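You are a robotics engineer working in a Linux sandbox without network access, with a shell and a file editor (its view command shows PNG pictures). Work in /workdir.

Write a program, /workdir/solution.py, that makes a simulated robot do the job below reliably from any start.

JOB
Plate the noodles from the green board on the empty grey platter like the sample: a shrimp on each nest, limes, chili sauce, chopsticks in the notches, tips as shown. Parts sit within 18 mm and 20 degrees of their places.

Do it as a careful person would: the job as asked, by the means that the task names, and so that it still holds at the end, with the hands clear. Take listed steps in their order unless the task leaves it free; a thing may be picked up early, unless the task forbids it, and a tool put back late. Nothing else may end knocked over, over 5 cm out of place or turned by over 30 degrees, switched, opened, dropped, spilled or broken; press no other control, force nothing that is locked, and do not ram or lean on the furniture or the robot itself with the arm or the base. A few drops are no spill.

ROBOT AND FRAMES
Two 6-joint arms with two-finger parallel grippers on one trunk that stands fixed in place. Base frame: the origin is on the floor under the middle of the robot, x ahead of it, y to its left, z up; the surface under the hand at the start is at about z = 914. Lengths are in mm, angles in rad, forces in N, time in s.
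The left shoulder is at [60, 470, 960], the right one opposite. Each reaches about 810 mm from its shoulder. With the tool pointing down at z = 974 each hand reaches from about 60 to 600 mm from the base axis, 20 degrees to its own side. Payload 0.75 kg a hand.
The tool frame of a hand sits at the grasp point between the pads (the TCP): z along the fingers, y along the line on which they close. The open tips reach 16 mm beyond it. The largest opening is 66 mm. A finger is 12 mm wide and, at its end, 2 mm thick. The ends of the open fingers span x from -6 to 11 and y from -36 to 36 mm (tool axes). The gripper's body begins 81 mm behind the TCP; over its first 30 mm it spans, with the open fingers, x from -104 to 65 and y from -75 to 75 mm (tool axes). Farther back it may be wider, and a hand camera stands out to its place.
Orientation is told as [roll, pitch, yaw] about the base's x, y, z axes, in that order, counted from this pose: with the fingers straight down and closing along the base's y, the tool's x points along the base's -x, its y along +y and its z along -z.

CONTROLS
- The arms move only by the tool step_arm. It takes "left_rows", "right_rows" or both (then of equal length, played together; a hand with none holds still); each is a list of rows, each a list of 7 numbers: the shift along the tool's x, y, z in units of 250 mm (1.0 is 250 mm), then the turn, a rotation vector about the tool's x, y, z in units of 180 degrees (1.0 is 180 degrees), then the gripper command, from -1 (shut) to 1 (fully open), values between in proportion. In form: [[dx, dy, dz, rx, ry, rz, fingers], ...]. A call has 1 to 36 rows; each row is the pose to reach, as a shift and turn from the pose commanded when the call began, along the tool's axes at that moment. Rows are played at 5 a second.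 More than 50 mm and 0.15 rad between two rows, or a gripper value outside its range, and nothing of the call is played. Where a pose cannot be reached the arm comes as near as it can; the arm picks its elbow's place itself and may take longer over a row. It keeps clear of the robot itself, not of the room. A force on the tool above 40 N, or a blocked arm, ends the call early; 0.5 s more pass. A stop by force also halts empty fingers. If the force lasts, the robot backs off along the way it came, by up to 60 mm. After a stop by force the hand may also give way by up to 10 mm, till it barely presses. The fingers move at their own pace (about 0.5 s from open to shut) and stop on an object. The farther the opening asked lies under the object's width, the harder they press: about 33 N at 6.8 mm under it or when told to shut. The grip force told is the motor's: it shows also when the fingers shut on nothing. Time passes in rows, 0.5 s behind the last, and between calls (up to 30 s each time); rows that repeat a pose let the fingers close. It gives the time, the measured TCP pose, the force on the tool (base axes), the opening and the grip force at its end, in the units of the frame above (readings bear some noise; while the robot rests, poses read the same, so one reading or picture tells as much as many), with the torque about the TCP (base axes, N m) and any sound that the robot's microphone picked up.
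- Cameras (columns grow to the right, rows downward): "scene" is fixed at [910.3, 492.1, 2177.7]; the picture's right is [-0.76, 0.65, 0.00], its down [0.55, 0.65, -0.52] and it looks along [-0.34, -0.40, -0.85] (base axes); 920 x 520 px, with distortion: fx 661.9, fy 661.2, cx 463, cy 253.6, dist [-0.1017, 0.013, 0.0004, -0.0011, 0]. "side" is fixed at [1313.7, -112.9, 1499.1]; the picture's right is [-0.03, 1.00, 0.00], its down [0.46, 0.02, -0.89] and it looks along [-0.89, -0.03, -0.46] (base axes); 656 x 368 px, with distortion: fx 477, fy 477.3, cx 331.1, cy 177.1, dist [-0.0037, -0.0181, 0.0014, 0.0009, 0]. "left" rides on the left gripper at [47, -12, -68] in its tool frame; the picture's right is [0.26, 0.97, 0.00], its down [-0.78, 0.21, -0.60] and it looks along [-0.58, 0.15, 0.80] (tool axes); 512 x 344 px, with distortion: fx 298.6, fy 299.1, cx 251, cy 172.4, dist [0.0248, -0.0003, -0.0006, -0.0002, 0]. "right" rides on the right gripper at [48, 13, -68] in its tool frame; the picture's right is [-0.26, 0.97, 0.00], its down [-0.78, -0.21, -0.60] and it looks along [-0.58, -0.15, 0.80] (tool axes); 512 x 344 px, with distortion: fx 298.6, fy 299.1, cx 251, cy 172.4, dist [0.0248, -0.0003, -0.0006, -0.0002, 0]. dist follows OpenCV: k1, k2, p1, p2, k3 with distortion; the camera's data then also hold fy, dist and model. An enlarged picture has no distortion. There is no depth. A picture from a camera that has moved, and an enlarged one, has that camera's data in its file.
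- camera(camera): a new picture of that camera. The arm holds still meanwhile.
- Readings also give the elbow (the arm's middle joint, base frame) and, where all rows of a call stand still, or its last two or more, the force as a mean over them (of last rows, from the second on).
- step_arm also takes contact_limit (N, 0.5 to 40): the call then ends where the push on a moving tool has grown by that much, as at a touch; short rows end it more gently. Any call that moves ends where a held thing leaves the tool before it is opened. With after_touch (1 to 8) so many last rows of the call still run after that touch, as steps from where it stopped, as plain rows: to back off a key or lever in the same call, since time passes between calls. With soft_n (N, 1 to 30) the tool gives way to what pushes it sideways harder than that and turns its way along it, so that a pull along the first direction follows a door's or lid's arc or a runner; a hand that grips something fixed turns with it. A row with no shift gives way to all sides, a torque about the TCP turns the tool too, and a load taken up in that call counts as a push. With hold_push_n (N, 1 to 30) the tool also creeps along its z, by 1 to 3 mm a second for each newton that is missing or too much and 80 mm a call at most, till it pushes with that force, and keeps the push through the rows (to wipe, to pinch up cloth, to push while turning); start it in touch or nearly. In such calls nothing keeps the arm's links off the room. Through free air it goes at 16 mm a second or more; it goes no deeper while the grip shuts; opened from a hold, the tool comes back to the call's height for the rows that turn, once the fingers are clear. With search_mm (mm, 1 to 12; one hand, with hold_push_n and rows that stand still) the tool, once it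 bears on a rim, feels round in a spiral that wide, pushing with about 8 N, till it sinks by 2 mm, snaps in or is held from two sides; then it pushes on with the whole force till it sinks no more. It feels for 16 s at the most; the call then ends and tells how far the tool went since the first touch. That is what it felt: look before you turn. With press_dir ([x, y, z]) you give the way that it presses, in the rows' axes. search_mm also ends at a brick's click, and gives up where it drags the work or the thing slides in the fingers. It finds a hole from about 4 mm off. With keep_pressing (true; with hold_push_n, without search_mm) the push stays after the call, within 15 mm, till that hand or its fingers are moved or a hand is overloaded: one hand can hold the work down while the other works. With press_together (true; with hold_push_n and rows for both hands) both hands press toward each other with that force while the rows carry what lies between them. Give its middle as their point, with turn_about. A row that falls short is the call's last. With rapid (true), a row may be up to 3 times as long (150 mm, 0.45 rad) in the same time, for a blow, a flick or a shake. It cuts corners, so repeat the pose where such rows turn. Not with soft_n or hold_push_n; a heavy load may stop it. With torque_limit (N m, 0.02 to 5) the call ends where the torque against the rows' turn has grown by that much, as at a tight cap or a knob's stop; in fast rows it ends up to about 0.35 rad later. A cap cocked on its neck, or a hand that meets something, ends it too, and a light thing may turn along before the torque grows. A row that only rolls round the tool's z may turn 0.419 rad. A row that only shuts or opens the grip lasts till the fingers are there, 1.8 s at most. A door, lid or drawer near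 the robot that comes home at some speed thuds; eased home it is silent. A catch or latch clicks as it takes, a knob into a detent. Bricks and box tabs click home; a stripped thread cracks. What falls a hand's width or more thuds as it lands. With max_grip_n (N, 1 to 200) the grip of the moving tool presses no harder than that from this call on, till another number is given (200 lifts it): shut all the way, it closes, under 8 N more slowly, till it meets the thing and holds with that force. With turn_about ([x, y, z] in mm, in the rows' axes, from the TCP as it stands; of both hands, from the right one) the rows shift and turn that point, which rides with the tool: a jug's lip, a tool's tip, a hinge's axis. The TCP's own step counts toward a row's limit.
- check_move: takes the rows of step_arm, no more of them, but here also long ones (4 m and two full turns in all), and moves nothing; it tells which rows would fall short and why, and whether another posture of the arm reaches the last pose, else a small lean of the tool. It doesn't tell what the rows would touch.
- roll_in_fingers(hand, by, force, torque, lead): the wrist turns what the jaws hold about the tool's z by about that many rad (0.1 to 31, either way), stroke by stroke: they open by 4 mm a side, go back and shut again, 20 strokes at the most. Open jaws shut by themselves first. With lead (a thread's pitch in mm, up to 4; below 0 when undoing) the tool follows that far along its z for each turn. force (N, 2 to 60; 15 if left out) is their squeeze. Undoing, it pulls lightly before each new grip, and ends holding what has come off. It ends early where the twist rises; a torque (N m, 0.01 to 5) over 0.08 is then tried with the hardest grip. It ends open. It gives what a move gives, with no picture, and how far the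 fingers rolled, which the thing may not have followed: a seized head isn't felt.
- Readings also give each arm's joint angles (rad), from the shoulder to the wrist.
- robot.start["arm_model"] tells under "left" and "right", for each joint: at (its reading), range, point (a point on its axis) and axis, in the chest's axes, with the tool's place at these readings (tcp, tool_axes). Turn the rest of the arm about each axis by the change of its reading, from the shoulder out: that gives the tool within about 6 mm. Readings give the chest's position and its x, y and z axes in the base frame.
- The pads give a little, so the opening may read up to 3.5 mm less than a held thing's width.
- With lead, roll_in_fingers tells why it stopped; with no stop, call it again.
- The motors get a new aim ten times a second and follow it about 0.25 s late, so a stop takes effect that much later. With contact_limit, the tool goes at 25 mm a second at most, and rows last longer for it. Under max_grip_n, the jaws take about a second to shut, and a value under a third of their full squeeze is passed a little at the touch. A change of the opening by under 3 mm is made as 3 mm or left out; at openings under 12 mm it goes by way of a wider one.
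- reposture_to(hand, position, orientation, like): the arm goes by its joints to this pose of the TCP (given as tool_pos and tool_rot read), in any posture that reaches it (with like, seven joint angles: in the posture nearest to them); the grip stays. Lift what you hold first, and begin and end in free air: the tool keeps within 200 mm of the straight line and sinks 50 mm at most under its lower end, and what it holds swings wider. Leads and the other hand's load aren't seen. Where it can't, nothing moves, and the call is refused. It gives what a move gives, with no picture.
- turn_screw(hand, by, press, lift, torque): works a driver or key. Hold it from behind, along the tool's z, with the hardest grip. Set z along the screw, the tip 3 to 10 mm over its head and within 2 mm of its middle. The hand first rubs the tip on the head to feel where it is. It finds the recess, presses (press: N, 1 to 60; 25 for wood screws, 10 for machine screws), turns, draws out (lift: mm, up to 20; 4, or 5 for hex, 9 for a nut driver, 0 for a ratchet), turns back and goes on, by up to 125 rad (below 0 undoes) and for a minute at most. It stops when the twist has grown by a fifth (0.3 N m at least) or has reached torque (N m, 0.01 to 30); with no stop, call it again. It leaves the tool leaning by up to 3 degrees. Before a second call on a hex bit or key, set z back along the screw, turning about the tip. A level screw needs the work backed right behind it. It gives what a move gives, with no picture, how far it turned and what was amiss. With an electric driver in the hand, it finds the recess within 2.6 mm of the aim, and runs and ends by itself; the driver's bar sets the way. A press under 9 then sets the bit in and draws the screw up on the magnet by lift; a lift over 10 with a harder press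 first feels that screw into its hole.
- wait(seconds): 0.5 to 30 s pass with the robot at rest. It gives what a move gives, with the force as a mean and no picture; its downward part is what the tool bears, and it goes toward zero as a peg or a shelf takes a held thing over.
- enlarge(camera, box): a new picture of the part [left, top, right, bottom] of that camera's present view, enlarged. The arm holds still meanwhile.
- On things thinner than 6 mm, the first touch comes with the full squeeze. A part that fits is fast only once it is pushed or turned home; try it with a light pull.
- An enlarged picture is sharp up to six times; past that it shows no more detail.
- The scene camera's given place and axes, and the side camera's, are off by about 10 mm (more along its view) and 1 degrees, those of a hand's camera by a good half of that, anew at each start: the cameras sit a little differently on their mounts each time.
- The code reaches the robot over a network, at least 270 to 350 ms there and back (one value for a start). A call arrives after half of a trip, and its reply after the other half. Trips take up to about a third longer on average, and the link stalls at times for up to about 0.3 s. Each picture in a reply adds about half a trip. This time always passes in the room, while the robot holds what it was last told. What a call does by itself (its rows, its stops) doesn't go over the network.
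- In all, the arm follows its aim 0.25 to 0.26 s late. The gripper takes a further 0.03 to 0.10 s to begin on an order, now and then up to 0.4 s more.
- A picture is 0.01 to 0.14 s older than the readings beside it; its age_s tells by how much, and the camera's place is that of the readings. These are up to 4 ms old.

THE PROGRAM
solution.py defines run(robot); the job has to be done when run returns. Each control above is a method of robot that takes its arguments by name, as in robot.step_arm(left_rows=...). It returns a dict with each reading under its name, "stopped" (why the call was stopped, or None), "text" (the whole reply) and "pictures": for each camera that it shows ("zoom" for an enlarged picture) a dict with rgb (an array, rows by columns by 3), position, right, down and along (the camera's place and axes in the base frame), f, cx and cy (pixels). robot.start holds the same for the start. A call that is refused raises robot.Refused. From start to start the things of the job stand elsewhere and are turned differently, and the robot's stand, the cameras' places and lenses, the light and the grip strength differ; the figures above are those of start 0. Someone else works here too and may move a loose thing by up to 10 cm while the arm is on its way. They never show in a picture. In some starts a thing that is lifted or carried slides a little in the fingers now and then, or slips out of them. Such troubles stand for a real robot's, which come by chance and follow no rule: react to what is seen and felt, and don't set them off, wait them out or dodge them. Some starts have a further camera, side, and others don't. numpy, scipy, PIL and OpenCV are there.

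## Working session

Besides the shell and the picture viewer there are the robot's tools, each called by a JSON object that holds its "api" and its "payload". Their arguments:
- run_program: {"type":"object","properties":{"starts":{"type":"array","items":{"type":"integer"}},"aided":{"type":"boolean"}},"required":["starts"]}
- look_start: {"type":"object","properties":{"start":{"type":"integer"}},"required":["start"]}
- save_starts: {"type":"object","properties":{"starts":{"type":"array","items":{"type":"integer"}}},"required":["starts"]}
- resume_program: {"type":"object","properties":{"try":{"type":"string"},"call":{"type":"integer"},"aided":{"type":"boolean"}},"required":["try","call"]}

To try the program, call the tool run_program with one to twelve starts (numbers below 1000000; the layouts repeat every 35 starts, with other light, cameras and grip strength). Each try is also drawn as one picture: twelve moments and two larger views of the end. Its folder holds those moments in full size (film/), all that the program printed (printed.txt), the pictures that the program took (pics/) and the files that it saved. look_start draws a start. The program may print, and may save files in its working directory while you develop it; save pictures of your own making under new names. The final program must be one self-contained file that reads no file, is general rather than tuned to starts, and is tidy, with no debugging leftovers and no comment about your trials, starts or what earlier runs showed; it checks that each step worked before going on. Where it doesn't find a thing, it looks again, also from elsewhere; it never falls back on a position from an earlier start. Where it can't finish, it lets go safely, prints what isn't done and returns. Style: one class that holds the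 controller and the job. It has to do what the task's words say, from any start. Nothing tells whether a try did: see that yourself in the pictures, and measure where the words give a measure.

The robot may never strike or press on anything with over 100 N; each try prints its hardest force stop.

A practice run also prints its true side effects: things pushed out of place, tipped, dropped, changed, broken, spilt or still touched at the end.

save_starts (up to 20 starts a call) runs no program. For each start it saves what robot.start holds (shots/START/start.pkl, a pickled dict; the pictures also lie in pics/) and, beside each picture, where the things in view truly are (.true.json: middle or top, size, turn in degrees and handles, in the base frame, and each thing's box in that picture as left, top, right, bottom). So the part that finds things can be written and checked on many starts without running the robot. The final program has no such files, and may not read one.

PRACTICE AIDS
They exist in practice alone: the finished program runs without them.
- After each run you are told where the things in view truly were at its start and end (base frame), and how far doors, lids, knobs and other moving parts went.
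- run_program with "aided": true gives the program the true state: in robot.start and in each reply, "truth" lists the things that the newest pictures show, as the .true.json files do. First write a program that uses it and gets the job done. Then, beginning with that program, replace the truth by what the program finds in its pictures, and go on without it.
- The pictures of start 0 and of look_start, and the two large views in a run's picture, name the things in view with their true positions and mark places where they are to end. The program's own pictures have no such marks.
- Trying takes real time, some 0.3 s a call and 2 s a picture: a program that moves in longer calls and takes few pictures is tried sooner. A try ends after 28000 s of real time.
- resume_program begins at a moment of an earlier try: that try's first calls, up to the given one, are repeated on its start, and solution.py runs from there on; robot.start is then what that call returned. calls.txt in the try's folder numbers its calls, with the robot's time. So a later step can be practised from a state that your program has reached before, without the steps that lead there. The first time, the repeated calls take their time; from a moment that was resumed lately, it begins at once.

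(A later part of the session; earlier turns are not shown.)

```bash
cd /workdir/dev; sed -n 860,1300p final.py
```

```text
        for thing in things:
            hidden |= silhouette(view, KINDS[thing.kind].shape, inverse(view.pose) @ thing.pose, margin)
        return hidden

    def screen(self, view, frame):
        """The pixels in which a tray may hide the foot of a thing that lies behind it, at this pose."""
        middle, hidden = frame[:3, 3], np.zeros_like(view.hidden)
        levels = height_at(self.ground, middle + np.outer((0, 10, 20, 25), unit((view.pose[:3, 3] - middle) * (1, 1, 0))))
        for name, shape in TRAYS.items() if levels[0] == COUNTER < levels.max() else ():
            hidden |= silhouette(view, shape, inverse(view.pose) @ self.tray(name)) & (view.chance[name] > 0.3)
        return hidden

    def tray_sights(self, view):
        """The platter is seen by the top of its rim, the board together with its dark sides."""
        hidden = self.cover(view, self.things + [self.held] * bool(self.held))
        evidence = {name: np.exp(-((view.colour[..., :2] - np.float32(SURFACES[name][:2])) ** 2).sum(-1) / 0.013)
                    for name in TRAYS}
        evidence['board'] = np.clip(-5 * view.colour[..., 2] - 1.75, evidence['board'], 1)
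        return [Record(name=name, view=view, shape=shape, hidden=hidden, spacing=4, evidence=evidence[name],
                       place=lambda state, name=name: inverse(self.camera(view, state)) @ self.tray(name, state))
                for name, shape in TRAYS.items()]

    def fit_trays(self, views, reaches):
        """Refine the calibration on the trays' outlines. Gives the sights that do not match."""
        sights = [sight for view in views for sight in self.tray_sights(view)]
        state, spread = fit_outlines(sights, self.state, self.spread, reaches)
        wrong = [sight for sight in sights if sight.share < 0.4]
        if wrong:
            state, spread = fit_outlines([sight for sight in sights if sight.share >= 0.4], self.state, self.spread, reaches)
        for thing in self.things:
            nearest = self.nearest_tray(thing)
            thing.pose = self.tray(nearest, state) @ inverse(self.tray(nearest)) @ thing.pose
        self.state, self.spread = state, spread
        for view in views:
            view.pose = self.camera(view, state)
        self.map_ground()
        return wrong

    def orient_board(self, view):
        """Turn the board's frame so that its rests lie under the red chopsticks."""
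        strip = grid(np.arange(-130, 20, 2), np.arange(-105, -40), (REST_TOP + 4,))
        placed = inverse(view.pose) @ self.tray('board')
        here, opposite = (lookup(view.chance['red'], project(view, transform(placed, strip * (k, k, 1)))).sum() for k in (1, -1))
        if opposite > here:
            self.state[SLOT['board']][2] += np.pi
            self.map_ground()

    def weigh_notches(self, view):
        """Add to the vote on which end of the platter has the notches: there the rim's brightness varies."""
        rims = np.array([grid(end * np.arange(96, 147), side * np.array([80.5, 82, 83.5]), (17,))
                         for end in (1, -1) for side in (1, -1)])
        pixels = project(view, transform(inverse(view.pose) @ self.tray('platter'), rims))
        if not lookup(self.cover(view, self.things).view(np.uint8), pixels, cv2.INTER_NEAREST).any():
            light = lookup(view.colour, pixels)[..., 2].reshape(2, 2, -1, 3)
            variation = np.abs(light[:, :, 3:] - light[:, :, :-3]).mean((1, 2, 3))
            self.notch_vote += np.log(variation[0] / variation[1])

    def quality(self, view, thing, hidden):
        """The share of a thing that is in view, and how well that share matches (1 is best)."""
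        placed = inverse(view.pose) @ thing.pose
        evidence = evidence_for(view, thing.kind, hidden)
        match, area = agreement(view, thing.kind, evidence, placed)
        evidence[~hidden] = NEUTRAL + 1
        visible = agreement(view, thing.kind, evidence, placed)[0]
        return visible / area, match / max(visible, 1e-6) / (1 - NEUTRAL)

    def seat(self, thing):
        """Lay a thing level on its support where it cannot be leaning, or hardly is. Gives whether it lies level."""
        shape, heights = KINDS[thing.kind].shape, self.support(thing.kind)
        level = levelled(thing, heights)
        even = np.ptp(height_at(heights, transform(level, shape.skin * (1.1, 1.1, 1)))) < 1
        offset = np.abs((transform(level, shape.skin) - transform(thing.pose, shape.skin))[:, 2]).max()
        if offset < (12 if even else 4):
            thing.pose = level
        return thing.pose is level

    def polish(self, view, thing, hidden):
        """Fit a thing's outline, and rate how well the thing then explains the picture."""
        level = thing is not self.held and self.seat(thing)
        kind, placed = KINDS[thing.kind], inverse(view.pose) @ thing.pose
        evidence = np.minimum(evidence_for(view, thing.kind, view.frame).max(-1), 1)
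        sight = Record(view=view, shape=kind.shape, evidence=evidence, hidden=hidden, spacing=2,
                       place=lambda step: placed @ twist(step))
        doubt = kind.doubt * ((1, 1, 0.2, 0.2, 0.2, 1) if level else (1, 1, 0.3, 0.6, 0.6, 1) if thing is self.held else 1)
        step = fit_outlines([sight], np.zeros(6), np.diag(doubt ** 2), (3, 3, 2, 2, 1.5, 1.2))[0]
        if sight.share > 0.35:
            thing.pose = thing.pose @ twist(step)
            if level:
                self.seat(thing)
        thing.edge, (thing.visible, thing.match) = np.nan_to_num(sight.share), self.quality(view, thing, hidden)
        thing.score = thing.visible * (thing.match + thing.edge - 0.9) + 0.1 * seated(thing.kind, thing.pose)
        return thing

    def locate(self, view, kind, starts, hidden):
        """The part that explains the picture best, near these poses or, where it fits badly, rolled over."""
        best = self.best_fit(view, kind, starts, hidden)
        if kind in TURN_OVER and best.edge < 0.7 and best.match > 0.3:
            rolls = np.array([0, -2.0] if kind == 'lime' else [0] if upside_down(best) else [lean(SHRIMP_FLIP)])
            postures = about(Z, np.arange(8) * np.pi / 4)[:, None] @ about(X, rolls)
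            other = self.best_fit(view, kind, pose(postures.reshape(-1, 3, 3), best.pose[:3, 3]), hidden)
            among_noodles = view.name in SIDE and best.pose[2, 3] > COUNTER + 32 and upside_down(other)
            best = other if other.score > best.score + (0.15 if kind == 'lime' else 0.3 if among_noodles else 0.05) else best
        return best

    def best_fit(self, view, kind, starts, hidden):
        """The part that explains the picture best, of those that lie stable near these poses."""
        shape, evidence, heights, back = KINDS[kind].shape, evidence_for(view, kind, hidden), self.support(kind), inverse(view.pose)
        area, fits = agreement(view, kind, evidence, back @ starts)[1].mean() * (1 - NEUTRAL), []

        def judge(poses):
            poses = lowered(shape, poses, heights)
            steady = seated(kind, poses) - wobble(shape, poses, heights)
            return poses, agreement(view, kind, evidence, back @ poses)[0] / area + 0.1 * steady
        untilted = climb(judge, starts, KINDS[kind].play * (1, 1, 1, 0, 0, 1), 9, self.rng)
        for found in (*untilted[:2], *climb(judge, starts, KINDS[kind].play, 11, self.rng)[:3]):
            if kind == 'lime':  # of one that lies on its skin, the face toward the robot counts as the upper one
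                found = min(found, found @ LIME_FLIP,
                            key=lambda frame: min(lean(frame), 1.6) - 0.01 * frame[:3, 2] @ unit(homeward(frame[:3, 3])))
            if kind == 'stick':
                slid = found @ pose(position=np.outer(np.arange(-30, 31), Y))
                drift = np.linalg.norm(slid[:, None, :3, 3] - starts[:, :3, 3], axis=-1).min(1)
                found = slid[(agreement(view, kind, evidence, back @ slid)[0] / area - 0.002 * drift).argmax()]
            fits.append(self.polish(view, Record(kind=kind, pose=found, overturned=None), hidden))
            fits[-1].score -= 0.1 * wobble(shape, lowered(shape, fits[-1].pose, heights), heights)
        return max(fits, key=lambda fit: fit.score)

    def in_front(self, view, thing):
        distance = [np.linalg.norm(other.pose[:3, 3] - view.pose[:3, 3]) - 2 * other.pose[2, 3]
                    for other in (thing, *self.things)]
        nearer = [other for other, d in zip(self.things, distance[1:]) if d < distance[0] and other is not thing]
        return nearer + [self.held] * bool(self.held)

    def track(self, view, thing, focus):
        """Drop a thing that is gone, and follow one that has clearly moved or is in focus."""
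        hidden, before = self.cover(view, self.in_front(view, thing)) | self.screen(view, thing.pose), thing.pose
        (visible, match), distance = self.quality(view, thing, hidden), np.linalg.norm(before[:3, 3] - view.pose[:3, 3])
        if visible < (0.12 if focus else 0.3) or not focus and self.quality(view, thing, view.frame)[0] < 0.97:
            return
        best = self.polish(view, Record(kind=thing.kind, pose=before), hidden)
        if best.edge < 0.8 or best.match < 0.85 or lean(best.pose) > 0.05 or thing.kind == 'stick':
            starts = shifted(before, self.rng.normal(0, 4, (4, 3)) * (1, 1, 0)) if thing.kind == 'lime' else before[None]
            found = self.locate(view, thing.kind, starts, hidden)
            best = found if found.score > best.score + (0.03 if focus else 0.15) else best
        old, new = project(view, transform(inverse(view.pose) @ np.array([before, best.pose]), KINDS[thing.kind].shape.skin))
        swing = difference(before, best.pose)[3:]
        if best.match < (0.25 if thing.kind == 'nest' else 0.5) or focus and best.edge < 0.5:
            if match < 0.1 or not focus:
                self.things = self.others(thing)
        elif focus or np.linalg.norm(new - old, axis=1).max() * distance / view.f > 3.5:
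            thing.pose, thing.overturned = best.pose, thing.overturned if np.linalg.norm(swing) < 1 else None
            if focus and thing.kind == 'lime' and lean(thing.pose) < 0.7:
                self.check_face(view, thing, hidden)
        if thing.kind == 'shrimp' and np.linalg.norm(swing) < 0.15:
            trust = 1 if best.edge > 0.8 else 0 if focus else 0.3  # a faint outline tells little of its turn
            thing.pose = pose(before[:3, :3] @ turn(trust * swing), thing.pose[:3, 3])

    def check_face(self, view, lime, hidden):
        """Note whether a lime shows its plain cut face, not the lined one of the sample. (None: not seen yet.)"""
        face, shifts = inverse(view.pose) @ lime.pose @ LIME_FACE, grid(*[np.linspace(-2.5, 2.5, 11)] * 2, (0,))
        pixels = project(view, transform(face, LIME_LINES.reshape(-1, 3, 3) + shifts[:, None, None]))
        clear = ~lookup(hidden.view(np.uint8), pixels, cv2.INTER_NEAREST).any((0, 2))
        facing = -unit(face[:3, 3]) @ face[:3, 2]
        if facing > 0.22 and clear.mean() > 0.5:
            whiter = lookup(view.colour, pixels[:, clear])[..., 1] @ (0.5, -1, 0.5)
            lime.overturned = whiter.clip(-0.1, 0.1).mean(1).max() < 0.035 * facing and self.turnovers < 5

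    def detect(self, view, least):
        """Look for the parts that are not known yet. Colour and outline together have to match at least this well."""
        for name in self.missing():
            hidden = self.cover(view, [thing for thing in self.things if (name, thing.kind) != ('shrimp', 'nest')], 1)
            for starts in islice(self.guesses(view, name, hidden), KINDS[name].count + 2):
                thing = self.locate(view, name, starts, hidden | self.screen(view, starts[0]))
                if thing.visible > 0.5 and thing.match > 0.6 and thing.edge > 0.25 and thing.match + thing.edge > least:
                    hidden = hidden | self.cover(view, [thing], 1)
                    if self.quality(view, thing, view.hidden)[0] > 0.95:
                        self.things.append(thing)
                if name not in self.missing():
                    break

    def guesses(self, view, name, hidden):
        """For each likely place of a part, as seen from above, yield starting poses."""
        kind, heights = KINDS[name], self.support(name)[::2, ::2]
        evidence = evidence_for(view, name, hidden)[..., 0] * ~hidden
        if name == 'shrimp':
            evidence += view.chance['red'] * ~hidden
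        elif name != 'stick':
            evidence = evidence_for(view, name, hidden).max(-1) * ~hidden
        above, spots = from_above(view, evidence, heights + kind.half, 2)
        above[self.room[::2, ::2] < 8] = 0
        above[np.linalg.norm(spots - view.pose[:2, 3], axis=-1) > view.f / 0.6] = 0
        angles, size = np.linspace(0, 2 * np.pi, 90 if name == 'stick' else 1, endpoint=False), 57 if name == 'stick' else 16
        response, angle_at = np.zeros((2, *above.shape))
        for angle in angles:
            points = kind.shape.points[kind.shape.parts == 0] if name == 'stick' else kind.shape.points
            template = np.zeros((2 * size + 1,) * 2, np.float32)
            hull = cv2.convexHull(np.round((points @ about(Z, angle).T)[:, :2] / 2 + size).astype(np.int32))
            cv2.fillConvexPoly(template, hull, 1)
            fit = cv2.filter2D(above, -1, template / template.sum(), borderType=cv2.BORDER_CONSTANT)
            response, angle_at = np.maximum(fit, response), np.where(fit > response, angle, angle_at)
        while response.max() > 0.3:
            at = np.unravel_index(response.argmax(), response.shape)
            spot, angle = np.append(spots[at], heights[at] + kind.half), angle_at[at]
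            local = (spots - spots[at]) @ about(Z, angle)[:2, :2]
            response[np.linalg.norm(local / ((12, 130) if name == 'stick' else 36), axis=-1) < 1] = 0
            sight = (view.pose[:3, 3] - spot) / (view.pose[2, 3] - spot[2])
            if name == 'shrimp' and height_at(self.support(name), spot + 30 * sight[None])[0] > heights[at] + 20:
                spot = spot + 30 * sight  # what seems to lie behind a nest lies on it
            if name == 'stick':
                yield np.array([pose(about(Z, angle + back * np.pi), spot - 50 * back * about(Z, angle)[:, 1] + rise * sight)
                                for back, rise in product((0, 1), (0, 7, 14))])
            else:
                yield pose(about(Z, np.linspace(0, 2 * np.pi, 2 if kind.round else 8, endpoint=False)), spot)

    def misplaced_trays(self, view):
        """Refine the calibration on a view. Gives the names of the trays that it does not show in their places."""
        for name in TRAYS:
            self.spread[SLOT[name], SLOT[name]] += np.diag(np.square([0.4, 0.4, 0.002]))
        return [sight.name for sight in self.fit_trays([view], (4, 3, 2, 1.5))]

    # -------------------------------------------------------------------------------------- planning

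    def obstacles(self, things):
< truncated lines 223-225 >
...         for name, margin in (('tight', 2), ('easy', 6), ('far', 14))})

    def strain(self, hand, tools, openings, widths, obstacles):
        """The cost of tool poses: infinite out of reach or in collision, else low where upright and roomy."""
        joints = self.joints_for(hand, tools)
        possible = ((joints > JOINT_RANGE[0]) & (joints < JOINT_RANGE[1])).all(-1) & (lean(tools) > np.pi - 1)
        costs, tools, joints = np.full(possible.shape, np.inf), tools[possible], joints[possible]
        if len(tools):
            openings, widths = (np.broadcast_to(values, possible.shape)[possible] for values in (openings, widths))
            fingers = np.concatenate([fingers_at(tools, openings), fingers_at(tools, widths, FINGER_POINTS[:6])], 1)
            tight, easy, body, far = ((points[..., 2] - height_at(heights, points)).min(-1) for points, heights in (
                (fingers, obstacles.tight), (fingers, obstacles.easy),
                (transform(tools, BODY_POINTS), obstacles.easy), (transform(tools, BODY_POINTS), obstacles.far)))
            cost = ((np.pi - lean(tools)) / 0.6) ** 2 + 4 * np.maximum(0.8 - joints[:, 2], 0) + (joints[:, 5] / 5) ** 2
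            costs[possible] = np.where((tight > 0) & (body > 5), cost + (easy < 0) + (far < 15), np.inf)
        return costs

    def holds(self, hand, kind, placed, turns, obstacles, which=slice(None)):
        """For a part at these poses, each grip's cost and tool pose, with the best of the turns."""
        grips = GRIPS[kind]
        tools = (placed[..., None, :, :] @ turns.poses)[..., None, :, :] @ grips.tools[which]
        costs = self.strain(hand, tools, grips.openings[which], grips.widths[which], obstacles) + turns.costs[:, None]
        return costs.min(-2), np.take_along_axis(tools, costs.argmin(-2)[..., None, :, None, None], -4)[..., 0, :, :, :]

    def tried_before(self, tools):
        """A cost for tool poses that are like those that have failed."""
        return sum(np.exp(-((difference(failed, tools) / np.repeat((25, 0.25), 3)) ** 2).sum(-1)) for failed in self.failed_grips)

    def pick_costs(self, hand, thing):
        grips = GRIPS[thing.kind]
        costs, tools = self.holds(hand, thing.kind, thing.pose, AS_IT_LIES[thing.kind], self.obstacles(self.others(thing)))
        costs = costs + self.tried_before(tools)
        if thing.kind == 'lime':  # tips that are meant to slide on the ground must neither miss it nor meet a step
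            wide, narrow = (fingers_at(tools, gap, FINGER_POINTS[:6]) for gap in (grips.openings, grips.widths - 4))
            wide = wide[..., 2] - height_at(-grown(-self.ground, 2), wide)
            narrow = narrow[..., 2] - height_at(self.ground, narrow)
            uneven = (lean(thing.pose) > 0.1) | (wide.min(-1) > 3) | ((wide > 7) & (narrow < 2.5)).any(-1)
            costs = costs + 2 * SHOVE_COST * (uneven & (grips.heights > 0))
        return costs + self.grip_costs[thing.kind], tools

    def put_costs(self, hand, kind, goal, turns, things):
        return self.holds(hand, kind, goal, turns, self.obstacles(things))[0]

    def free_spots(self, kind, others):
        """Poses between the arms at which a part can be set down for a while, and their costs."""
        shape, spots = KINDS[kind].shape, grid(np.arange(300, 561, 15), np.arange(-210, 211, 15), (0,))
        distance = np.max([np.linalg.norm((spots - shoulder(hand))[:, :2], axis=1) for hand in SIDE], 0)
        angles = np.radians([0] if KINDS[kind].round else range(0, 360, 20))
        poses, base = pose(about(Z, angles), spots[:, None]), shape.points[shape.normals[:, 2] < -0.5]
        feet = transform(poses, base[::len(base) // 30])
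        level = height_at(self.wider_ground[6], feet).max(-1)
        margin, least = (14, 0.99) if kind == 'lime' else (6, 0.75)
        borne = (height_at(-grown(-self.ground, margin), feet) == level[..., None]).mean(-1)
        free = height_at(with_things(np.zeros_like(self.ground), others, 20), feet).max(-1) == 0
        poses[..., 2, 3] = level - shape.skin[:, 2].min()
        room = height_at(self.room, feet).min(-1)
        costs = 4 * (1 - borne) + 0.6 * (level == COUNTER) + np.maximum(60 - room, 0) / 20
        costs = np.where(free & (borne > least) & (room > (15 if kind == 'stick' else 35)), costs, np.inf)
        order, chosen = np.argsort(costs.min(1) + distance / 30), []
        for k in order[np.isfinite(costs.min(1)[order])]:
            if len(chosen) < 16 and all(np.linalg.norm(spots[k] - spots[other]) > 25 for other in chosen):
                chosen.append(k)
        usable = np.isfinite(costs[chosen])
        return poses[chosen][usable], costs[chosen][usable]

    def by_spots(self, hand, kind, costs, spots, turns, obstacles):
        """For each spot, the least cost of a move between it and the pose that these grip costs are for."""
        downward = (lean(spots[:1, None, None] @ turns.poses[:, None] @ GRIPS[kind].tools) > np.pi - 1).any((0, 1))
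        costs = np.where(downward & ((GRIPS[kind].heights > FLOOR_GAP) | (kind == 'lime')), costs, np.inf)
        order = np.argsort(costs)
        firsts = np.sort(np.unique(GRIPS[kind].families[order], return_index=True)[1])
        which = order[firsts][np.isfinite(costs[order[firsts]])][:30]
        if not len(which):
            return np.full(len(spots), np.inf)
        return (self.holds(hand, kind, spots, turns, obstacles, which)[0] + costs[which]).min(-1)

    def spot_moves(self, thing, picks, puts, turn_over=False):
        """Each hand's best move of a thing to a free spot, from which it goes on with the grips that puts rates."""
        kind, others = thing.kind, self.others(thing)
        (spots, costs), obstacles = self.free_spots(kind, others), self.obstacles(others)
        planned, allowed = FOR_A_WHILE[kind], LEEWAY[kind]
        if turn_over:
            planned = allowed = TURN_OVER[kind]
            costs = costs + np.maximum(90 - height_at(self.room, spots[:, :3, 3]), 0) / 10
        elif upside_down(thing):
            spots, allowed = spots @ SHRIMP_FLIP, planned
        onward = np.min([self.by_spots(hand, kind, puts[hand] + self.grip_costs[kind], spots, FOR_A_WHILE[kind], obstacles)
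                         for hand in SIDE], 0)
        costs = costs + (np.minimum(onward, 3 * RELAY_COST) if turn_over else onward)
        totals = {hand: costs + self.by_spots(hand, kind, picks[hand], spots, planned, obstacles) for hand in SIDE}
        return [Record(cost=total.min() + RELAY_COST * (1 + self.relays), hand=hand, goal=spots[total.argmin()], turns=allowed)
                for hand, total in totals.items() if len(spots)]

    def route(self, thing, goal):
        """The best next move toward a goal: straight there, or to a free spot from which another grip gets there.

        With no goal, the thing is just set aside. So is, first of all, a shrimp on a nest that has to move.
        """
        kind, others, aside = thing.kind, self.others(thing), goal is None
        for other in others:
            if (kind, other.kind) == ('nest', 'shrimp') and np.linalg.norm((other.pose - thing.pose)[:2, 3]) < 28:
                move = self.route(other, None)
                if np.isfinite(move.cost):
                    return move
        picks = {hand: self.pick_costs(hand, thing)[0] for hand in SIDE}
        puts = {hand: GRIPS[kind].costs if aside else self.put_costs(hand, kind, goal, LEEWAY[kind], others) for hand in SIDE}
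        moves = [Record(cost=np.inf if aside or wrong_way_up(thing) else (picks[hand] + puts[hand]).min(), hand=hand,
                        goal=goal, turns=LEEWAY[kind]) for hand in SIDE]
        if wrong_way_up(thing):
            moves += self.spot_moves(thing, picks, puts, turn_over=True)
            moves += self.spot_moves(thing, picks, dict.fromkeys(SIDE, TURNING_COSTS[kind] + RELAY_COST * self.relays))
        elif min(move.cost for move in moves) > RELAY_COST * (1 + self.relays):
            moves += self.spot_moves(thing, picks, puts)
        move = min(moves, key=lambda move: move.cost)
        move.thing, move.final, move.path = thing, move.goal is goal, None
        best_pick, best_put = (min(costs.min() for costs in table.values()) for table in (picks, puts))
        if kind in ('lime', 'shrimp') and np.isfinite(best_put) and (np.isinf(move.cost) or best_pick > SHOVE_COST):
            shove = self.plan_shove(thing)
            if shove and (np.isinf(move.cost) or shove.cost < best_pick):
                return shove
        return move

    def plan_shove(self, thing):
        """A push with the inside of a finger that takes a thing onto level, open ground, and never up a step. Or None."""
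        middle, others = thing.pose[:3, 3], self.others(thing)
        skin, obstacles = KINDS[thing.kind].shape.skin @ thing.pose[:3, :3].T, self.obstacles(others)
        crowd, level, moves = with_things(self.ground, others, 5), height_at(self.ground, middle + skin).max(), []
        tilts, flips = np.radians(grid(TILTS[::2], (0, 180))).T
        for angle, length in product(np.radians(range(0, 360, 15)), (15, 25, 35, 45, 60)):
            way = about(Z, angle) @ Y
            end, swept = middle + length * way, middle + skin + np.linspace(8, length, 8)[:, None, None] * way
            uneven = [np.ptp(height_at(crowd, end + scale * skin)) > 1 for scale in (1.15, 1.5, 1.9)]
            room = height_at(self.room, end[None])[0]
            if uneven[0] or room < 30 or height_at(crowd, swept).max() > level:
                continue
            back, front = (skin @ way).min(), (skin @ way).max()
            opening = min(front - back + 14, OPEN)
            steps = np.linspace((front + back) / 2, back + length + opening / 2, 10)
            axes = about(Z, angle) @ about(Y, tilts) @ DOWN @ about(Z, flips)
            tools = pose(axes[:, None], middle + np.outer(steps, way)) @ pose(position=-TIP)
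            fingers = fingers_at(tools, opening)
            tools = shifted(tools, ((height_at(self.wider_ground[6], fingers) - fingers[..., 2]).max(-1) + 2.5)[..., None] * Z)
            height = height_at(self.ground, end[None])[0] + KINDS[thing.kind].half
            too_high = ((tools @ pose(position=TIP))[..., 2, 3] > np.linspace(middle[2], height, 10) + 3.5).any(-1)
            jams = height > middle[2] and np.sin(lean(thing.pose)) > 0.43
            tumbles = height < middle[2] - 8.5
            remote = np.linalg.norm(homeward(end))
            cost = SHOVE_COST + abs(length - 25) / 40 + 0.6 * sum(uneven) + max(remote - 560, 0) / 25 + max(60 - room, 0) / 15
            risks = 6 * (jams or tumbles) + 8 * too_high + 4 * self.tried_before(tools[:, 0])
            for hand in SIDE:
                costs = cost + risks + self.strain(hand, tools, opening, opening, obstacles).max(-1)
                moves.append(Record(cost=costs.min(), hand=hand, thing=thing, path=tools[costs.argmin()], opening=opening))
        return min((move for move in moves if np.isfinite(move.cost)), key=lambda move: move.cost, default=None)

    def choose_grip(self, move, near=None):
        """The best grip for a move, if possible close to a tool pose that was chosen before. None if it is a bad one."""
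        thing = move.thing
        costs, tools = self.pick_costs(move.hand, thing)
        costs = costs + self.put_costs(move.hand, thing.kind, move.goal, move.turns, self.others(thing))
        if near is not None:
            costs = costs + np.minimum(2 * np.linalg.norm(difference(near, tools)[:, 3:], axis=1), 1)
        k, grips = costs.argmin(), GRIPS[thing.kind]
        return Record(tool=tools[k], width=grips.widths[k], opening=grips.openings[k]) if costs[k] < move.cost + 5 else None

    def places(self):
        """The sample's places on the empty platter (the farthest a little nearer), each with the thing that fills it."""
        places = []
        for kind, x, y, degrees in SAMPLE:
            ideal = self.tray('platter') @ pose(about(Z, np.radians(degrees)), (x, y, 0))
            inward = homeward(ideal[:3, 3])
            nearer = 0 if kind == 'stick' else np.clip((np.linalg.norm(inward) - 630) / 6, 0, 9)
            place = Record(kind=kind, ideal=ideal, pose=shifted(ideal, nearer * unit(inward)), ready=True)
            if kind == 'shrimp':
                nest = next(other.thing for other in places if np.linalg.norm((other.pose - place.pose)[:2, 3]) < 5)
                place.ready = nest is not None
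                if nest:
                    place.pose[:2, 3] = np.clip(place.pose[:2, 3], nest.pose[:2, 3] - 2.5, nest.pose[:2, 3] + 2.5)
            place.pose = lowered(KINDS[kind].shape, place.pose, self.support(kind) if place.ready else self.ground + 30)
            place.thing = next((thing for thing in self.things if self.fills(thing, place)), None)
            places.append(place)
        return places

    @staticmethod
    def fills(thing, place):
        if thing.kind != place.kind or thing.overturned or not place.ready:
            return False
        offset = inverse(place.pose) @ thing.pose
        if thing.kind == 'stick':
            ends = transform(offset, np.outer((-1, 1), 82 * Y))
            return np.abs(ends[:, 0]).max() < 4 and offset[1, 1] > 0 and abs(offset[1, 3]) < 11
        turned = 0 if KINDS[thing.kind].round else abs(heading(offset))
        return (np.linalg.norm(offset[:3, 3]) < 11 and np.linalg.norm((thing.pose - place.ideal)[:2, 3]) < 15
                and turned < np.radians(15) and lean(offset) < 0.3)

    def loose(self, places):
        return [thing for thing in self.things if not any(thing is place.thing for place in places)]

    def ease(self, place, things):
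        costs = [self.put_costs(hand, place.kind, place.pose, LEEWAY[place.kind], things) for hand in SIDE]
        return np.min(costs + GRIPS[place.kind].costs)

    def next_move(self, places):
        """Follow the task's order, but put off a part that keeps failing or would be badly in the way of a later one."""
        done = [place.thing for place in places if place.thing]
        empty = [place for place in places if not place.thing]
        costs = [self.ease(place, done) for place in empty]
        kinds = sorted(KINDS, key=lambda name: self.tries[name] // (7 * KINDS[name].count))
        queue = [place for _, place in sorted(zip(costs, empty), key=lambda pair: (kinds.index(pair[1].kind), -pair[0]))]
        for strict in (True, False):
            for place in queue:
                added = [place] + [other for other in empty if not other.ready and
                                   np.linalg.norm((other.pose - place.pose)[:2, 3]) < 5]
                if not place.ready or strict and any(
                        self.ease(other, done + added) > cost + 2.5 for other, cost in zip(empty, costs)
                        if 5 < np.linalg.norm((other.pose - place.pose)[:2, 3]) < 170):
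                    continue
                moves = [self.route(thing, place.pose) for thing in self.loose(places)
```

```bash
cd /workdir/dev; sed -n 1300,1748p final.py
```

```text
                moves = [self.route(thing, place.pose) for thing in self.loose(places)
                         if thing.kind == place.kind and self.is_free(place, thing)]
                move = min(moves, key=lambda move: move.cost, default=None)
                if move and np.isfinite(move.cost):
                    return move
        return None

    def rescue(self, spot):
        """A move that sets the thing at this spot aside or, if it is hemmed in, a neighbour. Or None."""
        near = [thing for thing in self.things if np.linalg.norm(thing.pose[:2, 3] - spot[:2]) < 75]
        if not any(np.linalg.norm(thing.pose[:3, 3] - spot) < 15 for thing in near):
            return None
        near.sort(key=lambda thing: np.linalg.norm(thing.pose[:2, 3] - spot[:2]))
        return next((move for move in (self.route(thing, None) for thing in near) if np.isfinite(move.cost)), None)

    def is_free(self, place, thing):
        """Whether nothing but this thing lies on a place."""
        points = transform(place.pose, KINDS[place.kind].shape.skin)
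        heights = with_things(np.zeros_like(self.ground), self.others(thing))
        return (height_at(heights, points) < points[:, 2] + 4).all()

    # -------------------------------------------------------------------------------------- moving

    def within_reach(self, hand, tools):
        """The poses, drawn toward the shoulder as far as the arm's length and the wrist's bend ask."""
        for _ in range(15):
            wrist = wrist_of(hand, tools) - self.state[SLOT[hand, 'base']]
            too_far = np.linalg.norm(wrist[..., :2], axis=-1) - np.sqrt(STRETCH ** 2 - wrist[..., 2] ** 2)
            too_bent = self.joints_for(hand, tools)[..., 4] - (JOINT_STOPS[1, 4] - 0.04)
            pull = np.where(too_far > 0.1, too_far, np.maximum(110 * too_bent, 0))
            if pull.max() < 0.1:
                break
            tools = shifted(tools, -pull[..., None] * unit(wrist * (1, 1, 0)))
        return tools

    def play(self, hand, aims, **limits):
        """Command these joint angles, one in each row. Gives whether all were played."""
        for first in range(0, len(aims), 36):
            steps = difference(tool_of(hand, self.aim[hand]), tool_of(hand, np.array(aims[first:first + 36])))
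            rows = np.c_[steps / np.repeat((250, np.pi), 3), np.full(len(steps), self.grip[hand])]
            try:
                self.readings = self.robot.step_arm(**{hand + '_rows': rows.tolist()}, **limits)
            except self.robot.Refused:
                return False
            self.aim[hand] = aims[first + len(steps) - 1]
            if self.readings['stopped'] or 'out of reach' in self.readings['text']:
                self.aim[hand], self.aim_spread[hand] = joints_of(hand, self.read_tool(hand)), AIM_SPREAD
                return False
        return True

    def move(self, hand, waypoints, pace, touching=False):
        """Lead the tool on straight lines through true poses, at a pace in mm a row. Gives whether it was not stopped.

        Each joint's aim is set ahead by its sag and its friction. What is left of an error corrects the next
        aims, unless the move is meant to end in a touch.
        """
        path, aims = [], [self.aim[hand]]
        for start, end in zip([self.tool(hand), *waypoints], waypoints):
            step = difference(start, end)
            count = int(max(np.linalg.norm(step[:3]) / pace, np.linalg.norm(step[3:]) / min(pace / 200, 0.13))) + 1
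            path.extend(start @ twist(np.outer(np.arange(1, count + 1) / count, step)))
        joints = before = joints_of(hand, self.read_tool(hand))
        lead = self.aim[hand] + slack(hand, joints)[0] - joints
        way = np.unwrap([joints, *self.joints_for(hand, self.within_reach(hand, np.array(path)))], axis=0)
        if np.abs(way - way.clip(*JOINT_STOPS)).max() > 0.6:  # the wrist would wind up
            return False
        for wanted in way[1:].clip(*JOINT_STOPS):
            sag, band = slack(hand, wanted)
            moving = np.abs(wanted - joints) > 4e-4
            lead = np.where(moving, np.sign(wanted - joints) * band, np.clip(lead, -band, band))
            joints = np.where(moving, wanted, joints)
            aims.extend(in_rows(hand, aims[-1], joints - sag + lead))
        if not self.play(hand, aims[1:]):
            return False
        if not touching:
            self.learn_aim(hand, joints_of(hand, self.read_tool(hand)) - joints, joints != before)
        return True

    def learn_aim(self, hand, error, driven):
        """Rows count from a commanded pose that is not told. Estimate it from the joints' errors (a Kalman step)."""
        def corrected(step):
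            return joints_of(hand, MIDDLE @ twist(step) @ inverse(MIDDLE) @ tool_of(hand, self.aim[hand]))
        slopes = (corrected(1e-5 * np.eye(6)) - corrected(np.zeros(6))).T / 1e-5
        spread, noise = self.aim_spread[hand] + AIM_DRIFT, np.diag(np.where(driven, 1, 25) * JOINT_SCATTER ** 2)
        total = slopes @ spread @ slopes.T + noise
        total += noise * max(error @ np.linalg.solve(total, error) / 12 - 1, 0)
        gain = spread @ slopes.T @ np.linalg.inv(total)
        self.aim[hand], self.aim_spread[hand] = corrected(gain @ error), spread - gain @ slopes @ spread

    def miss(self, hand, target):
        """How far the tool is from a target."""
        return np.linalg.norm(self.tool(hand)[:3, 3] - self.within_reach(hand, target)[:3, 3])

    def settle(self, hand, target, pace):
        """Go to the target and correct what is left of an error. Gives whether the tool got there."""
        for tolerance in (1.5, 1.5, 2.5, 3.5, 3.5):
            if not self.move(hand, [target], pace) or self.miss(hand, target) > 8:
                break
            if self.miss(hand, target) < tolerance:
                return True
        return False

    def upward_push(self, hand):
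        """The push from below on the tool as the shoulder feels it: of all joints, it shows the least friction."""
        arm = (self.tool(hand)[:3, 3] - shoulder(hand)) / 1000
        moment = np.cross(arm, self.readings[hand + '_contact_force']) + self.readings[hand + '_ft_torque']
        return np.cross(Z, moment) @ arm / (arm[:2] @ arm[:2])

    def touch_down(self, hand, target):
        """Go on a little past the target, until the floor is felt. Gives whether the tool was not stopped."""
        for depth in range(1, 8):
            if not self.move(hand, [shifted(target, -depth * Z)], 3, touching=True):
                return False
            if self.upward_push(hand) > 3.5:
                break
        return True

    def set_fingers(self, hand, opening, **limits):
        self.grip[hand] = 2 * opening / OPEN - 1
        self.play(hand, [self.aim[hand]] * 2, **limits)
        return self.readings[hand + '_gripper_width']

    def headroom(self, hand, tools, heights):
        """How far the hand and its load are above the height map at these poses."""
        opening = max(self.readings[hand + '_gripper_width'], (self.grip[hand] + 1) * OPEN / 2)
        points = [fingers_at(tools, opening), transform(tools, BODY_POINTS)]
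        if self.held:
            points.append(transform(tools @ self.held.in_hand, KINDS[self.held.kind].shape.skin))
        points = np.concatenate(points, -2)
        return (points[..., 2] - height_at(heights, points)).min(-1)

    def travel(self, hand, target, pace=36):
        """Rise as far as things on the way ask, swing over by the joints with the load level, and come down.

        Gives whether the tool got there.
        """
        heights = self.obstacles(self.things).far
        for attempt in range(3):
            start = self.tool(hand)
            ends = joints_of(hand, np.array([start, self.within_reach(hand, target)]))
            swing = np.linalg.norm(target[:3, 3] - start[:3, 3]) / pace + np.abs(ends[1] - ends[0]).max() / 0.2
            arc = tool_of(hand, np.linspace(*ends, int(swing) + 2))
            for _ in range(3 if self.held and attempt == 0 else 0):
                ups = (arc @ self.held.in_hand)[:, :3, 2]
                arc[:, :3, :3] = turn(np.cross(ups, unit(np.linspace(ups[0], ups[-1], len(arc))))) @ arc[:, :3, :3]
            for _ in range(2):
                arc = self.within_reach(hand, arc)
                needed = arc[:, 2, 3] + np.maximum(12 - self.headroom(hand, arc, heights), 0)
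                arc[:, 2, 3] = (needed - 0.4 * np.linalg.norm(arc[:, None, :2, 3] - arc[:, :2, 3], axis=-1)).max(1)
            easy_start = shifted(start, min(8, arc[0, 2, 3] - start[2, 3]) * Z)
            easy_end = shifted(target, min(10, arc[-1, 2, 3] - target[2, 3]) * Z)
            if self.move(hand, [easy_start, *arc, easy_end, target], pace) and self.miss(hand, target) < 7:
                return True
            if self.held and not self.still_holds(hand):
                break
        return False

    def pinches(self, hand, thing):
        """Whether the fingers are still as far apart as the thing keeps them."""
        return self.readings[hand + '_gripper_width'] > max(0.6 * thing.width, thing.shut + 2)

    def still_holds(self, hand):
        self.set_fingers(hand, self.held.shut)
        return self.pinches(hand, self.held)

    def park(self, hand):
        """Take an empty hand out of the scene camera's view and out of the other arm's way."""
        target = pose(about(Z, -0.9 * SIDE[hand]) @ DOWN, (250, -700 * SIDE[hand], 1140))
        if self.miss(hand, target) > 40 and not self.travel(hand, target, 42):
            self.aim_spread[hand] = AIM_SPREAD  # nothing is in the way here: the commanded pose has to be learnt anew
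            self.travel(hand, target, 42)

    # -------------------------------------------------------------------------------------- looking

    def zoom_on(self, name, margin):
        """An enlarged view of a tray, the things nearest to it and a margin."""
        points = np.vstack([transform(self.tray(name), grid(*np.outer(TRAY_SIZE[name], (-0.5, 0.5)), (20,))),
                            *(transform(thing.pose, 0.7 * KINDS[thing.kind].shape.skin)
                              for thing in self.things if self.nearest_tray(thing) == name)])
        return self.picture('scene', (points[:, None] + margin * np.array([X, -X, Y, -Y])).reshape(-1, 3))

    def view_pose(self, hand, spot, roll, tilt):
        """A pose from which the hand's camera sees a spot on the counter."""
        axes = pointing(hand, spot, roll, tilt)
        sight = axes @ unit(np.array([-0.4, 0, 1]))
        return self.within_reach(hand, pose(axes, np.append(spot[:2], COUNTER) + 150 * sight / sight[2]))

    def calibrate(self):
        """Find the trays, and fit the cameras and the arms to their outlines in views from all sides."""
        self.grip = dict.fromkeys(SIDE, 1.0)
        for hand in SIDE:
            self.park(hand)
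        whole = self.picture('scene')
        if not all(self.find_tray(whole, name) for name in TRAYS):
            return False
        views = [self.zoom_on(name, 70) for name in TRAYS]
        for hand, name in (('left', 'board'), ('right', 'platter')):
            for roll, tilt, along in ((-2.3, 0.5, 90), (-1.4, 0, -90), (-0.5, 0.3, 60), (0.4, 0, -60), (1.3, 0.5, 90),
                                      (2.2, 0.1, -90), (0.8, 0.6, None)):
                spot = (transform(self.tray(name), along * X[None])[0] if along else
                        (self.tray('board')[:3, 3] + self.tray('platter')[:3, 3]) / 2)
                self.travel(hand, self.view_pose(hand, spot, roll * SIDE[hand], tilt), 42)
                views.append(self.picture(hand))
            self.park(hand)
            if not self.fit_fingers(hand, views[-7:]):
                return False
        wrong = self.fit_trays(views, (35, 30, 25, 25, 20, 15, 12, 10, 8, 6, 5, 4, 3, 3, 2, 2, 1.5))
        self.spread *= 6
        whole.pose = self.camera(whole, self.state)
        self.find_front_edge(whole)
        self.orient_board(views[1])
        self.weigh_notches(views[0])
        return len(wrong) < 6 and not any(sight.view.name == 'scene' for sight in wrong)

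    def survey(self):
        """Bring all knowledge up to date from the scene camera, with both arms out of its way."""
        for hand in SIDE:
            self.park(hand)
        for margin, least in ((50, 1.4), (60, 1.05), (140, 1.05)):
            for name in TRAYS:
                view = self.zoom_on(name, margin)
                if name in self.misplaced_trays(view) and self.find_tray(self.picture('scene'), name):
                    view = self.zoom_on(name, margin + 20)
                    self.fit_trays([view], (15, 12, 10, 8, 6, 5, 4, 3, 2, 1.5))
                for thing in self.things:
                    self.track(view, thing, focus=False)
                self.detect(view, least)
            if not self.missing():
                return

    def search(self):
        """Look round the trays from close by, until all parts are known."""
        for hand, name in (('left', 'board'), ('right', 'platter')):
            for x, y in ((-1, -1), (0, -1), (1, -1), (1, 1), (0, 1), (-1, 1)):
                if self.missing():
                    spot = transform(self.tray(name), np.array([[150 * x, 0.4 * TRAY_SIZE[name][1] * y, 0]]))[0]
                    self.travel(hand, self.view_pose(hand, spot, self.rng.uniform(-1, 1), 0.3))
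                    view = self.picture(hand)
                    self.misplaced_trays(view)
                    self.detect(view, 1.05)
            self.park(hand)

    def look_at(self, hand, thing):
        """Measure a thing with the hand's camera. Gives whether it is still there, and the same way up as thought."""
        view, way_up = self.picture(hand), wrong_way_up(thing)
        self.misplaced_trays(view)
        self.track(view, thing, focus=True)
        return self.knows(thing) and wrong_way_up(thing) == way_up

    def inspect(self, thing):
        """Take a close look at a thing, if a hand gets there; at a lime from the side of its upper face."""
        middle, obstacles, looks = thing.pose[:3, 3], self.obstacles(self.things), []
        normal = (thing.pose @ LIME_FACE)[:3, 2] if thing.kind == 'lime' else Z
        for hand in SIDE:
            axes = pointing(hand, middle, *grid(np.linspace(-2.8, 2.8, 15), (0, 0.3, 0.6, 0.85)).T)
            tools = pose(axes, middle - axes @ (-5, 0, 62))
            facing = unit((tools @ self.mount[hand])[:, :3, 3] - middle) @ normal
            costs = self.strain(hand, tools, OPEN, OPEN, obstacles) - 10 * np.minimum(facing, 0.8) + self.rng.random(len(tools))
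            looks.append((costs.min(), hand, tools[costs.argmin()]))
        cost, hand, tool = min(looks, key=lambda look: look[0])
        if np.isfinite(cost):
            self.grip[hand] = 1.0
            if self.travel(hand, tool):
                self.look_at(hand, thing)
            self.park(hand)

    def check_held(self, view):
        """Measure how the part sits between the fingers. (A chopstick is squared up by them.)"""
        thing, tool = self.held, view.pose @ inverse(self.eye(view.name, self.state))
        thing.pose, back = tool @ thing.in_hand, inverse(view.pose)
        if thing.kind == 'stick':
            return
        evidence = evidence_for(view, thing.kind, view.hidden)
        area = agreement(view, thing.kind, evidence, back @ thing.pose)[1] * (1 - NEUTRAL)

        def judge(poses):
            change = difference(thing.in_hand, inverse(tool) @ poses)
            doubt = 0.006 * np.linalg.norm(change * (1, 1, 4, 30, 30, 20), axis=-1)
            return poses, agreement(view, thing.kind, evidence, back @ poses)[0] / area - doubt
        play = KINDS[thing.kind].play + (0, 0, 3, 0, 0, 0)
        thing.pose = climb(judge, thing.pose[None], 0.6 * play, 10, self.rng)[0]
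        seen = inverse(tool) @ self.polish(view, thing, view.hidden).pose
        change = np.append((seen - thing.in_hand)[:3, 3], difference(inverse(seen), inverse(thing.in_hand))[3:])
        change *= change ** 2 / (change ** 2 + np.square(IN_HAND_NOISE))
        thing.in_hand = pose(turn(change[3:]) @ thing.in_hand[:3, :3], thing.in_hand[:3, 3] + change[:3])
        thing.pose = tool @ thing.in_hand

    # -------------------------------------------------------------------------------------- the job

    def approach(self, move):
        """Bring the hand over a thing and look at it from there, until the grip is settled. Gives that grip, or None."""
        hand, thing, grip = move.hand, move.thing, self.choose_grip(move)
        for attempt in range(4):
            before, self.grip[hand] = grip, 2 * grip.opening / OPEN - 1
            if not self.travel(hand, grip.tool @ pose(position=-48 * Z)):
                self.failed_grips.append(grip.tool)
                return None
            grip = self.choose_grip(move, before.tool) if self.look_at(hand, thing) else None
            if grip is None:
                break
            change = difference(before.tool, grip.tool)
            if np.linalg.norm(change[:3]) < 8 and np.linalg.norm(change[3:]) < 0.25:
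                return grip
        self.failed_grips.append(before.tool)
        return None

    def pick(self, move):
        """Take a thing and try the grip with a short lift. Gives whether it is in the hand."""
        hand, thing, grip = move.hand, move.thing, self.approach(move)
        if grip is None:
            return False
        self.grip[hand] = 2 * grip.opening / OPEN - 1
        tips = fingers_at(grip.tool, grip.opening)
        touch = thing.kind == 'lime' and (tips[:, 2] - height_at(self.ground, tips)).min() < FLOOR_GAP + 1
        if (self.move(hand, [grip.tool @ pose(position=-36 * Z)], 8) and self.settle(hand, shifted(grip.tool, 2 * touch * Z), 6)
                and (not touch or self.touch_down(hand, grip.tool))):
            thing.shut = 0.68 * grip.width * (thing.kind == 'lime')  # if it slips, the tips are not to sweep the ground
            thing.width, start = self.set_fingers(hand, thing.shut, max_grip_n=GRIP_FORCE[thing.kind]), self.tool(hand)
            if abs(thing.width + 1 - grip.width) < 0.1 * grip.width + 3 and self.pinches(hand, thing):
                self.move(hand, [shifted(start, 9 * Z)], 3)
                if self.set_fingers(hand, thing.shut) > thing.width - 1.5:
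                    self.things, self.held = self.others(thing), thing
                    thing.origin, thing.grip, thing.in_hand = start, grip, inverse(grip.tool) @ thing.pose
                    thing.in_hand[[0, 2], 3] = (inverse(start) @ thing.pose)[[0, 2], 3]
                    return True
                if self.pinches(hand, thing):
                    self.move(hand, [shifted(start, 2 * Z)], 3, touching=True)
            self.distrust(thing.kind, grip)
        self.failed_grips.append(grip.tool)
        self.let_go(hand, grip.opening)
        return False

    def distrust(self, kind, grip):
        """Prefer other ways to hold this kind of part after a grip has slipped."""
        extra = 0.7 * (self.grip_costs[kind] - GRIPS[kind].costs) + 1.5 * (GRIPS[kind].widths == grip.width)
        self.grip_costs[kind] = GRIPS[kind].costs + extra - extra.min()

    def shove(self, move):
        """Push a thing along a planned path, if a close look finds it where it was taken to be."""
        hand, thing, before = move.hand, move.thing, move.thing.pose
        self.grip[hand] = 2 * move.opening / OPEN - 1
        if (self.travel(hand, move.path[0] @ pose(position=-48 * Z)) and self.look_at(hand, thing)
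                and np.linalg.norm(difference(before, thing.pose) * (1, 1, 1, 12, 12, 12)) < 6):
            if self.move(hand, [move.path[0] @ pose(position=-36 * Z)], 8) and self.settle(hand, move.path[0], 6):
                self.move(hand, move.path[1:], 5, touching=True)
                self.move(hand, [move.path[-2]], 5, touching=True)
            self.things = self.others(thing)
            self.failed_grips.append(move.path[0])  # this counts only if the thing is still there
            self.let_go(hand, move.opening)

    def let_go(self, hand, opening):
        """Open the fingers and draw them back along their length."""
        self.held = None
        self.set_fingers(hand, opening)
        self.move(hand, [self.tool(hand) @ pose(position=-back * Z) for back in (12, 50)], 10)

    def put_pose(self, hand, goal, turns):
        """The best tool pose that sets the held part down on a goal, or None."""
        thing, width = self.held, self.readings[hand + '_gripper_width']
        kind, drops = KINDS[thing.kind], np.array([0, 1, 2, 3.5, 5])
        errors = np.vstack([np.zeros(6), self.rng.uniform(-1, 1, (30, 6))])
        exact = (goal @ turns.poses)[:, None]
        rough = exact @ twist(errors * kind.doubt)
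        exact_low, rough_low = (transform(poses, kind.shape.skin)[..., 2].min(-1, keepdims=True) for poses in (exact, rough))
        tools = shifted((rough @ inverse(thing.in_hand))[:, :, None], (exact_low - rough_low + drops)[..., None] * Z)
        costs = self.strain(hand, tools, min(width + 11, OPEN), width, self.obstacles(self.things))
        costs = costs + turns.costs[:, None, None] + 3 * np.linalg.norm(errors, axis=1, keepdims=True) + 0.7 * drops
        return tools.reshape(-1, 4, 4)[costs.argmin()] if np.isfinite(costs).any() else None

    def carry(self, hand, goal, turns):
        """Bring the held part over a goal and check there how it sits in the fingers. Gives the tool's last pose, or None."""
        tool = self.put_pose(hand, goal, turns)
        for attempt in range(4):
            if tool is None or not self.travel(hand, shifted(tool, 14 * Z), 24):
                break
            name, view = self.nearest_tray(Record(pose=goal)), self.picture(hand)
            on_tray = inverse(self.tray(name)) @ goal
            self.check_held(view)
            if name in self.misplaced_trays(view) and name in self.misplaced_trays(self.zoom_on(name, 50)):
                break
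            goal = self.tray(name) @ on_tray
            before, tool = tool, self.put_pose(hand, goal, turns)
            if tool is not None and np.linalg.norm(difference(before, tool) * (1, 1, 1, 40, 40, 40)) < 14:
                return tool
        return None

    def put(self, move):
        """Set the held part down on its goal or, where that fails, back where it was."""
        hand, thing = move.hand, self.held
        tool = self.carry(hand, move.goal, move.turns)
        if tool is None and self.still_holds(hand):
            self.failed_grips.append(thing.origin)
            tool = shifted(thing.origin, Z)
            self.travel(hand, shifted(tool, 14 * Z), 24)
        if tool is not None and self.settle(hand, shifted(tool, 6 * Z), 6):
            self.move(hand, [shifted(tool, -Z)], 3, touching=True)
        if self.pinches(hand, thing):
            thing.pose = self.tool(hand) @ thing.in_hand
            if thing.overturned and lean(thing.pose @ LIME_FLIP) < lean(thing.pose):
                thing.pose, thing.overturned, self.turnovers = thing.pose @ LIME_FLIP, None, self.turnovers + 1
            thing.pose = levelled(thing, self.support(thing.kind))
            self.things.append(thing)
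        else:
            self.distrust(thing.kind, thing.grip)
        self.let_go(hand, min(thing.width + 11, OPEN))
        if self.knows(thing):
            self.look_at(hand, thing)

    def work(self):
        """Gives the places that are still empty at the end."""
        if not any(self.calibrate() for attempt in range(2)):
            return self.places()
        if self.notch_vote < 0:
            self.state[SLOT['platter']][2] += np.pi
            self.map_ground()
        stalls, unfound, stuck = 0, [], None
        for attempt in range(90):
            self.survey()
            if set(self.missing()) - set(unfound):
                self.search()
            for thing in self.things:
                if thing.kind == 'lime' and thing.overturned is None and lean(thing.pose) < 0.7:
                    self.inspect(thing)
            places, unfound = self.places(), self.missing()
            move = None if stuck is None or self.relays > 7 else self.rescue(stuck)
            if move is None:
                move, stuck = self.next_move(places), None
            if move is None:
                if all(place.thing for place in places) or stalls == 3:
                    break
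                stalls, unfound = stalls + 1, []
                for thing in self.loose(places)[:1]:
                    self.inspect(thing)
                    stuck = thing.pose[:3, 3]
                continue
            self.tries[move.thing.kind] += 1
            if move.path is not None:
                self.shove(move)
            elif self.pick(move):
                self.put(move)
                self.relays = 0 if move.final else self.relays + 1
        else:
            self.survey()
        return [place for place in self.places() if not place.thing]


def run(robot):
    empty = Plater(robot).work()
    print('Not done: ' + ', '.join(place.kind for place in empty) if empty else 'All parts are plated.')
```

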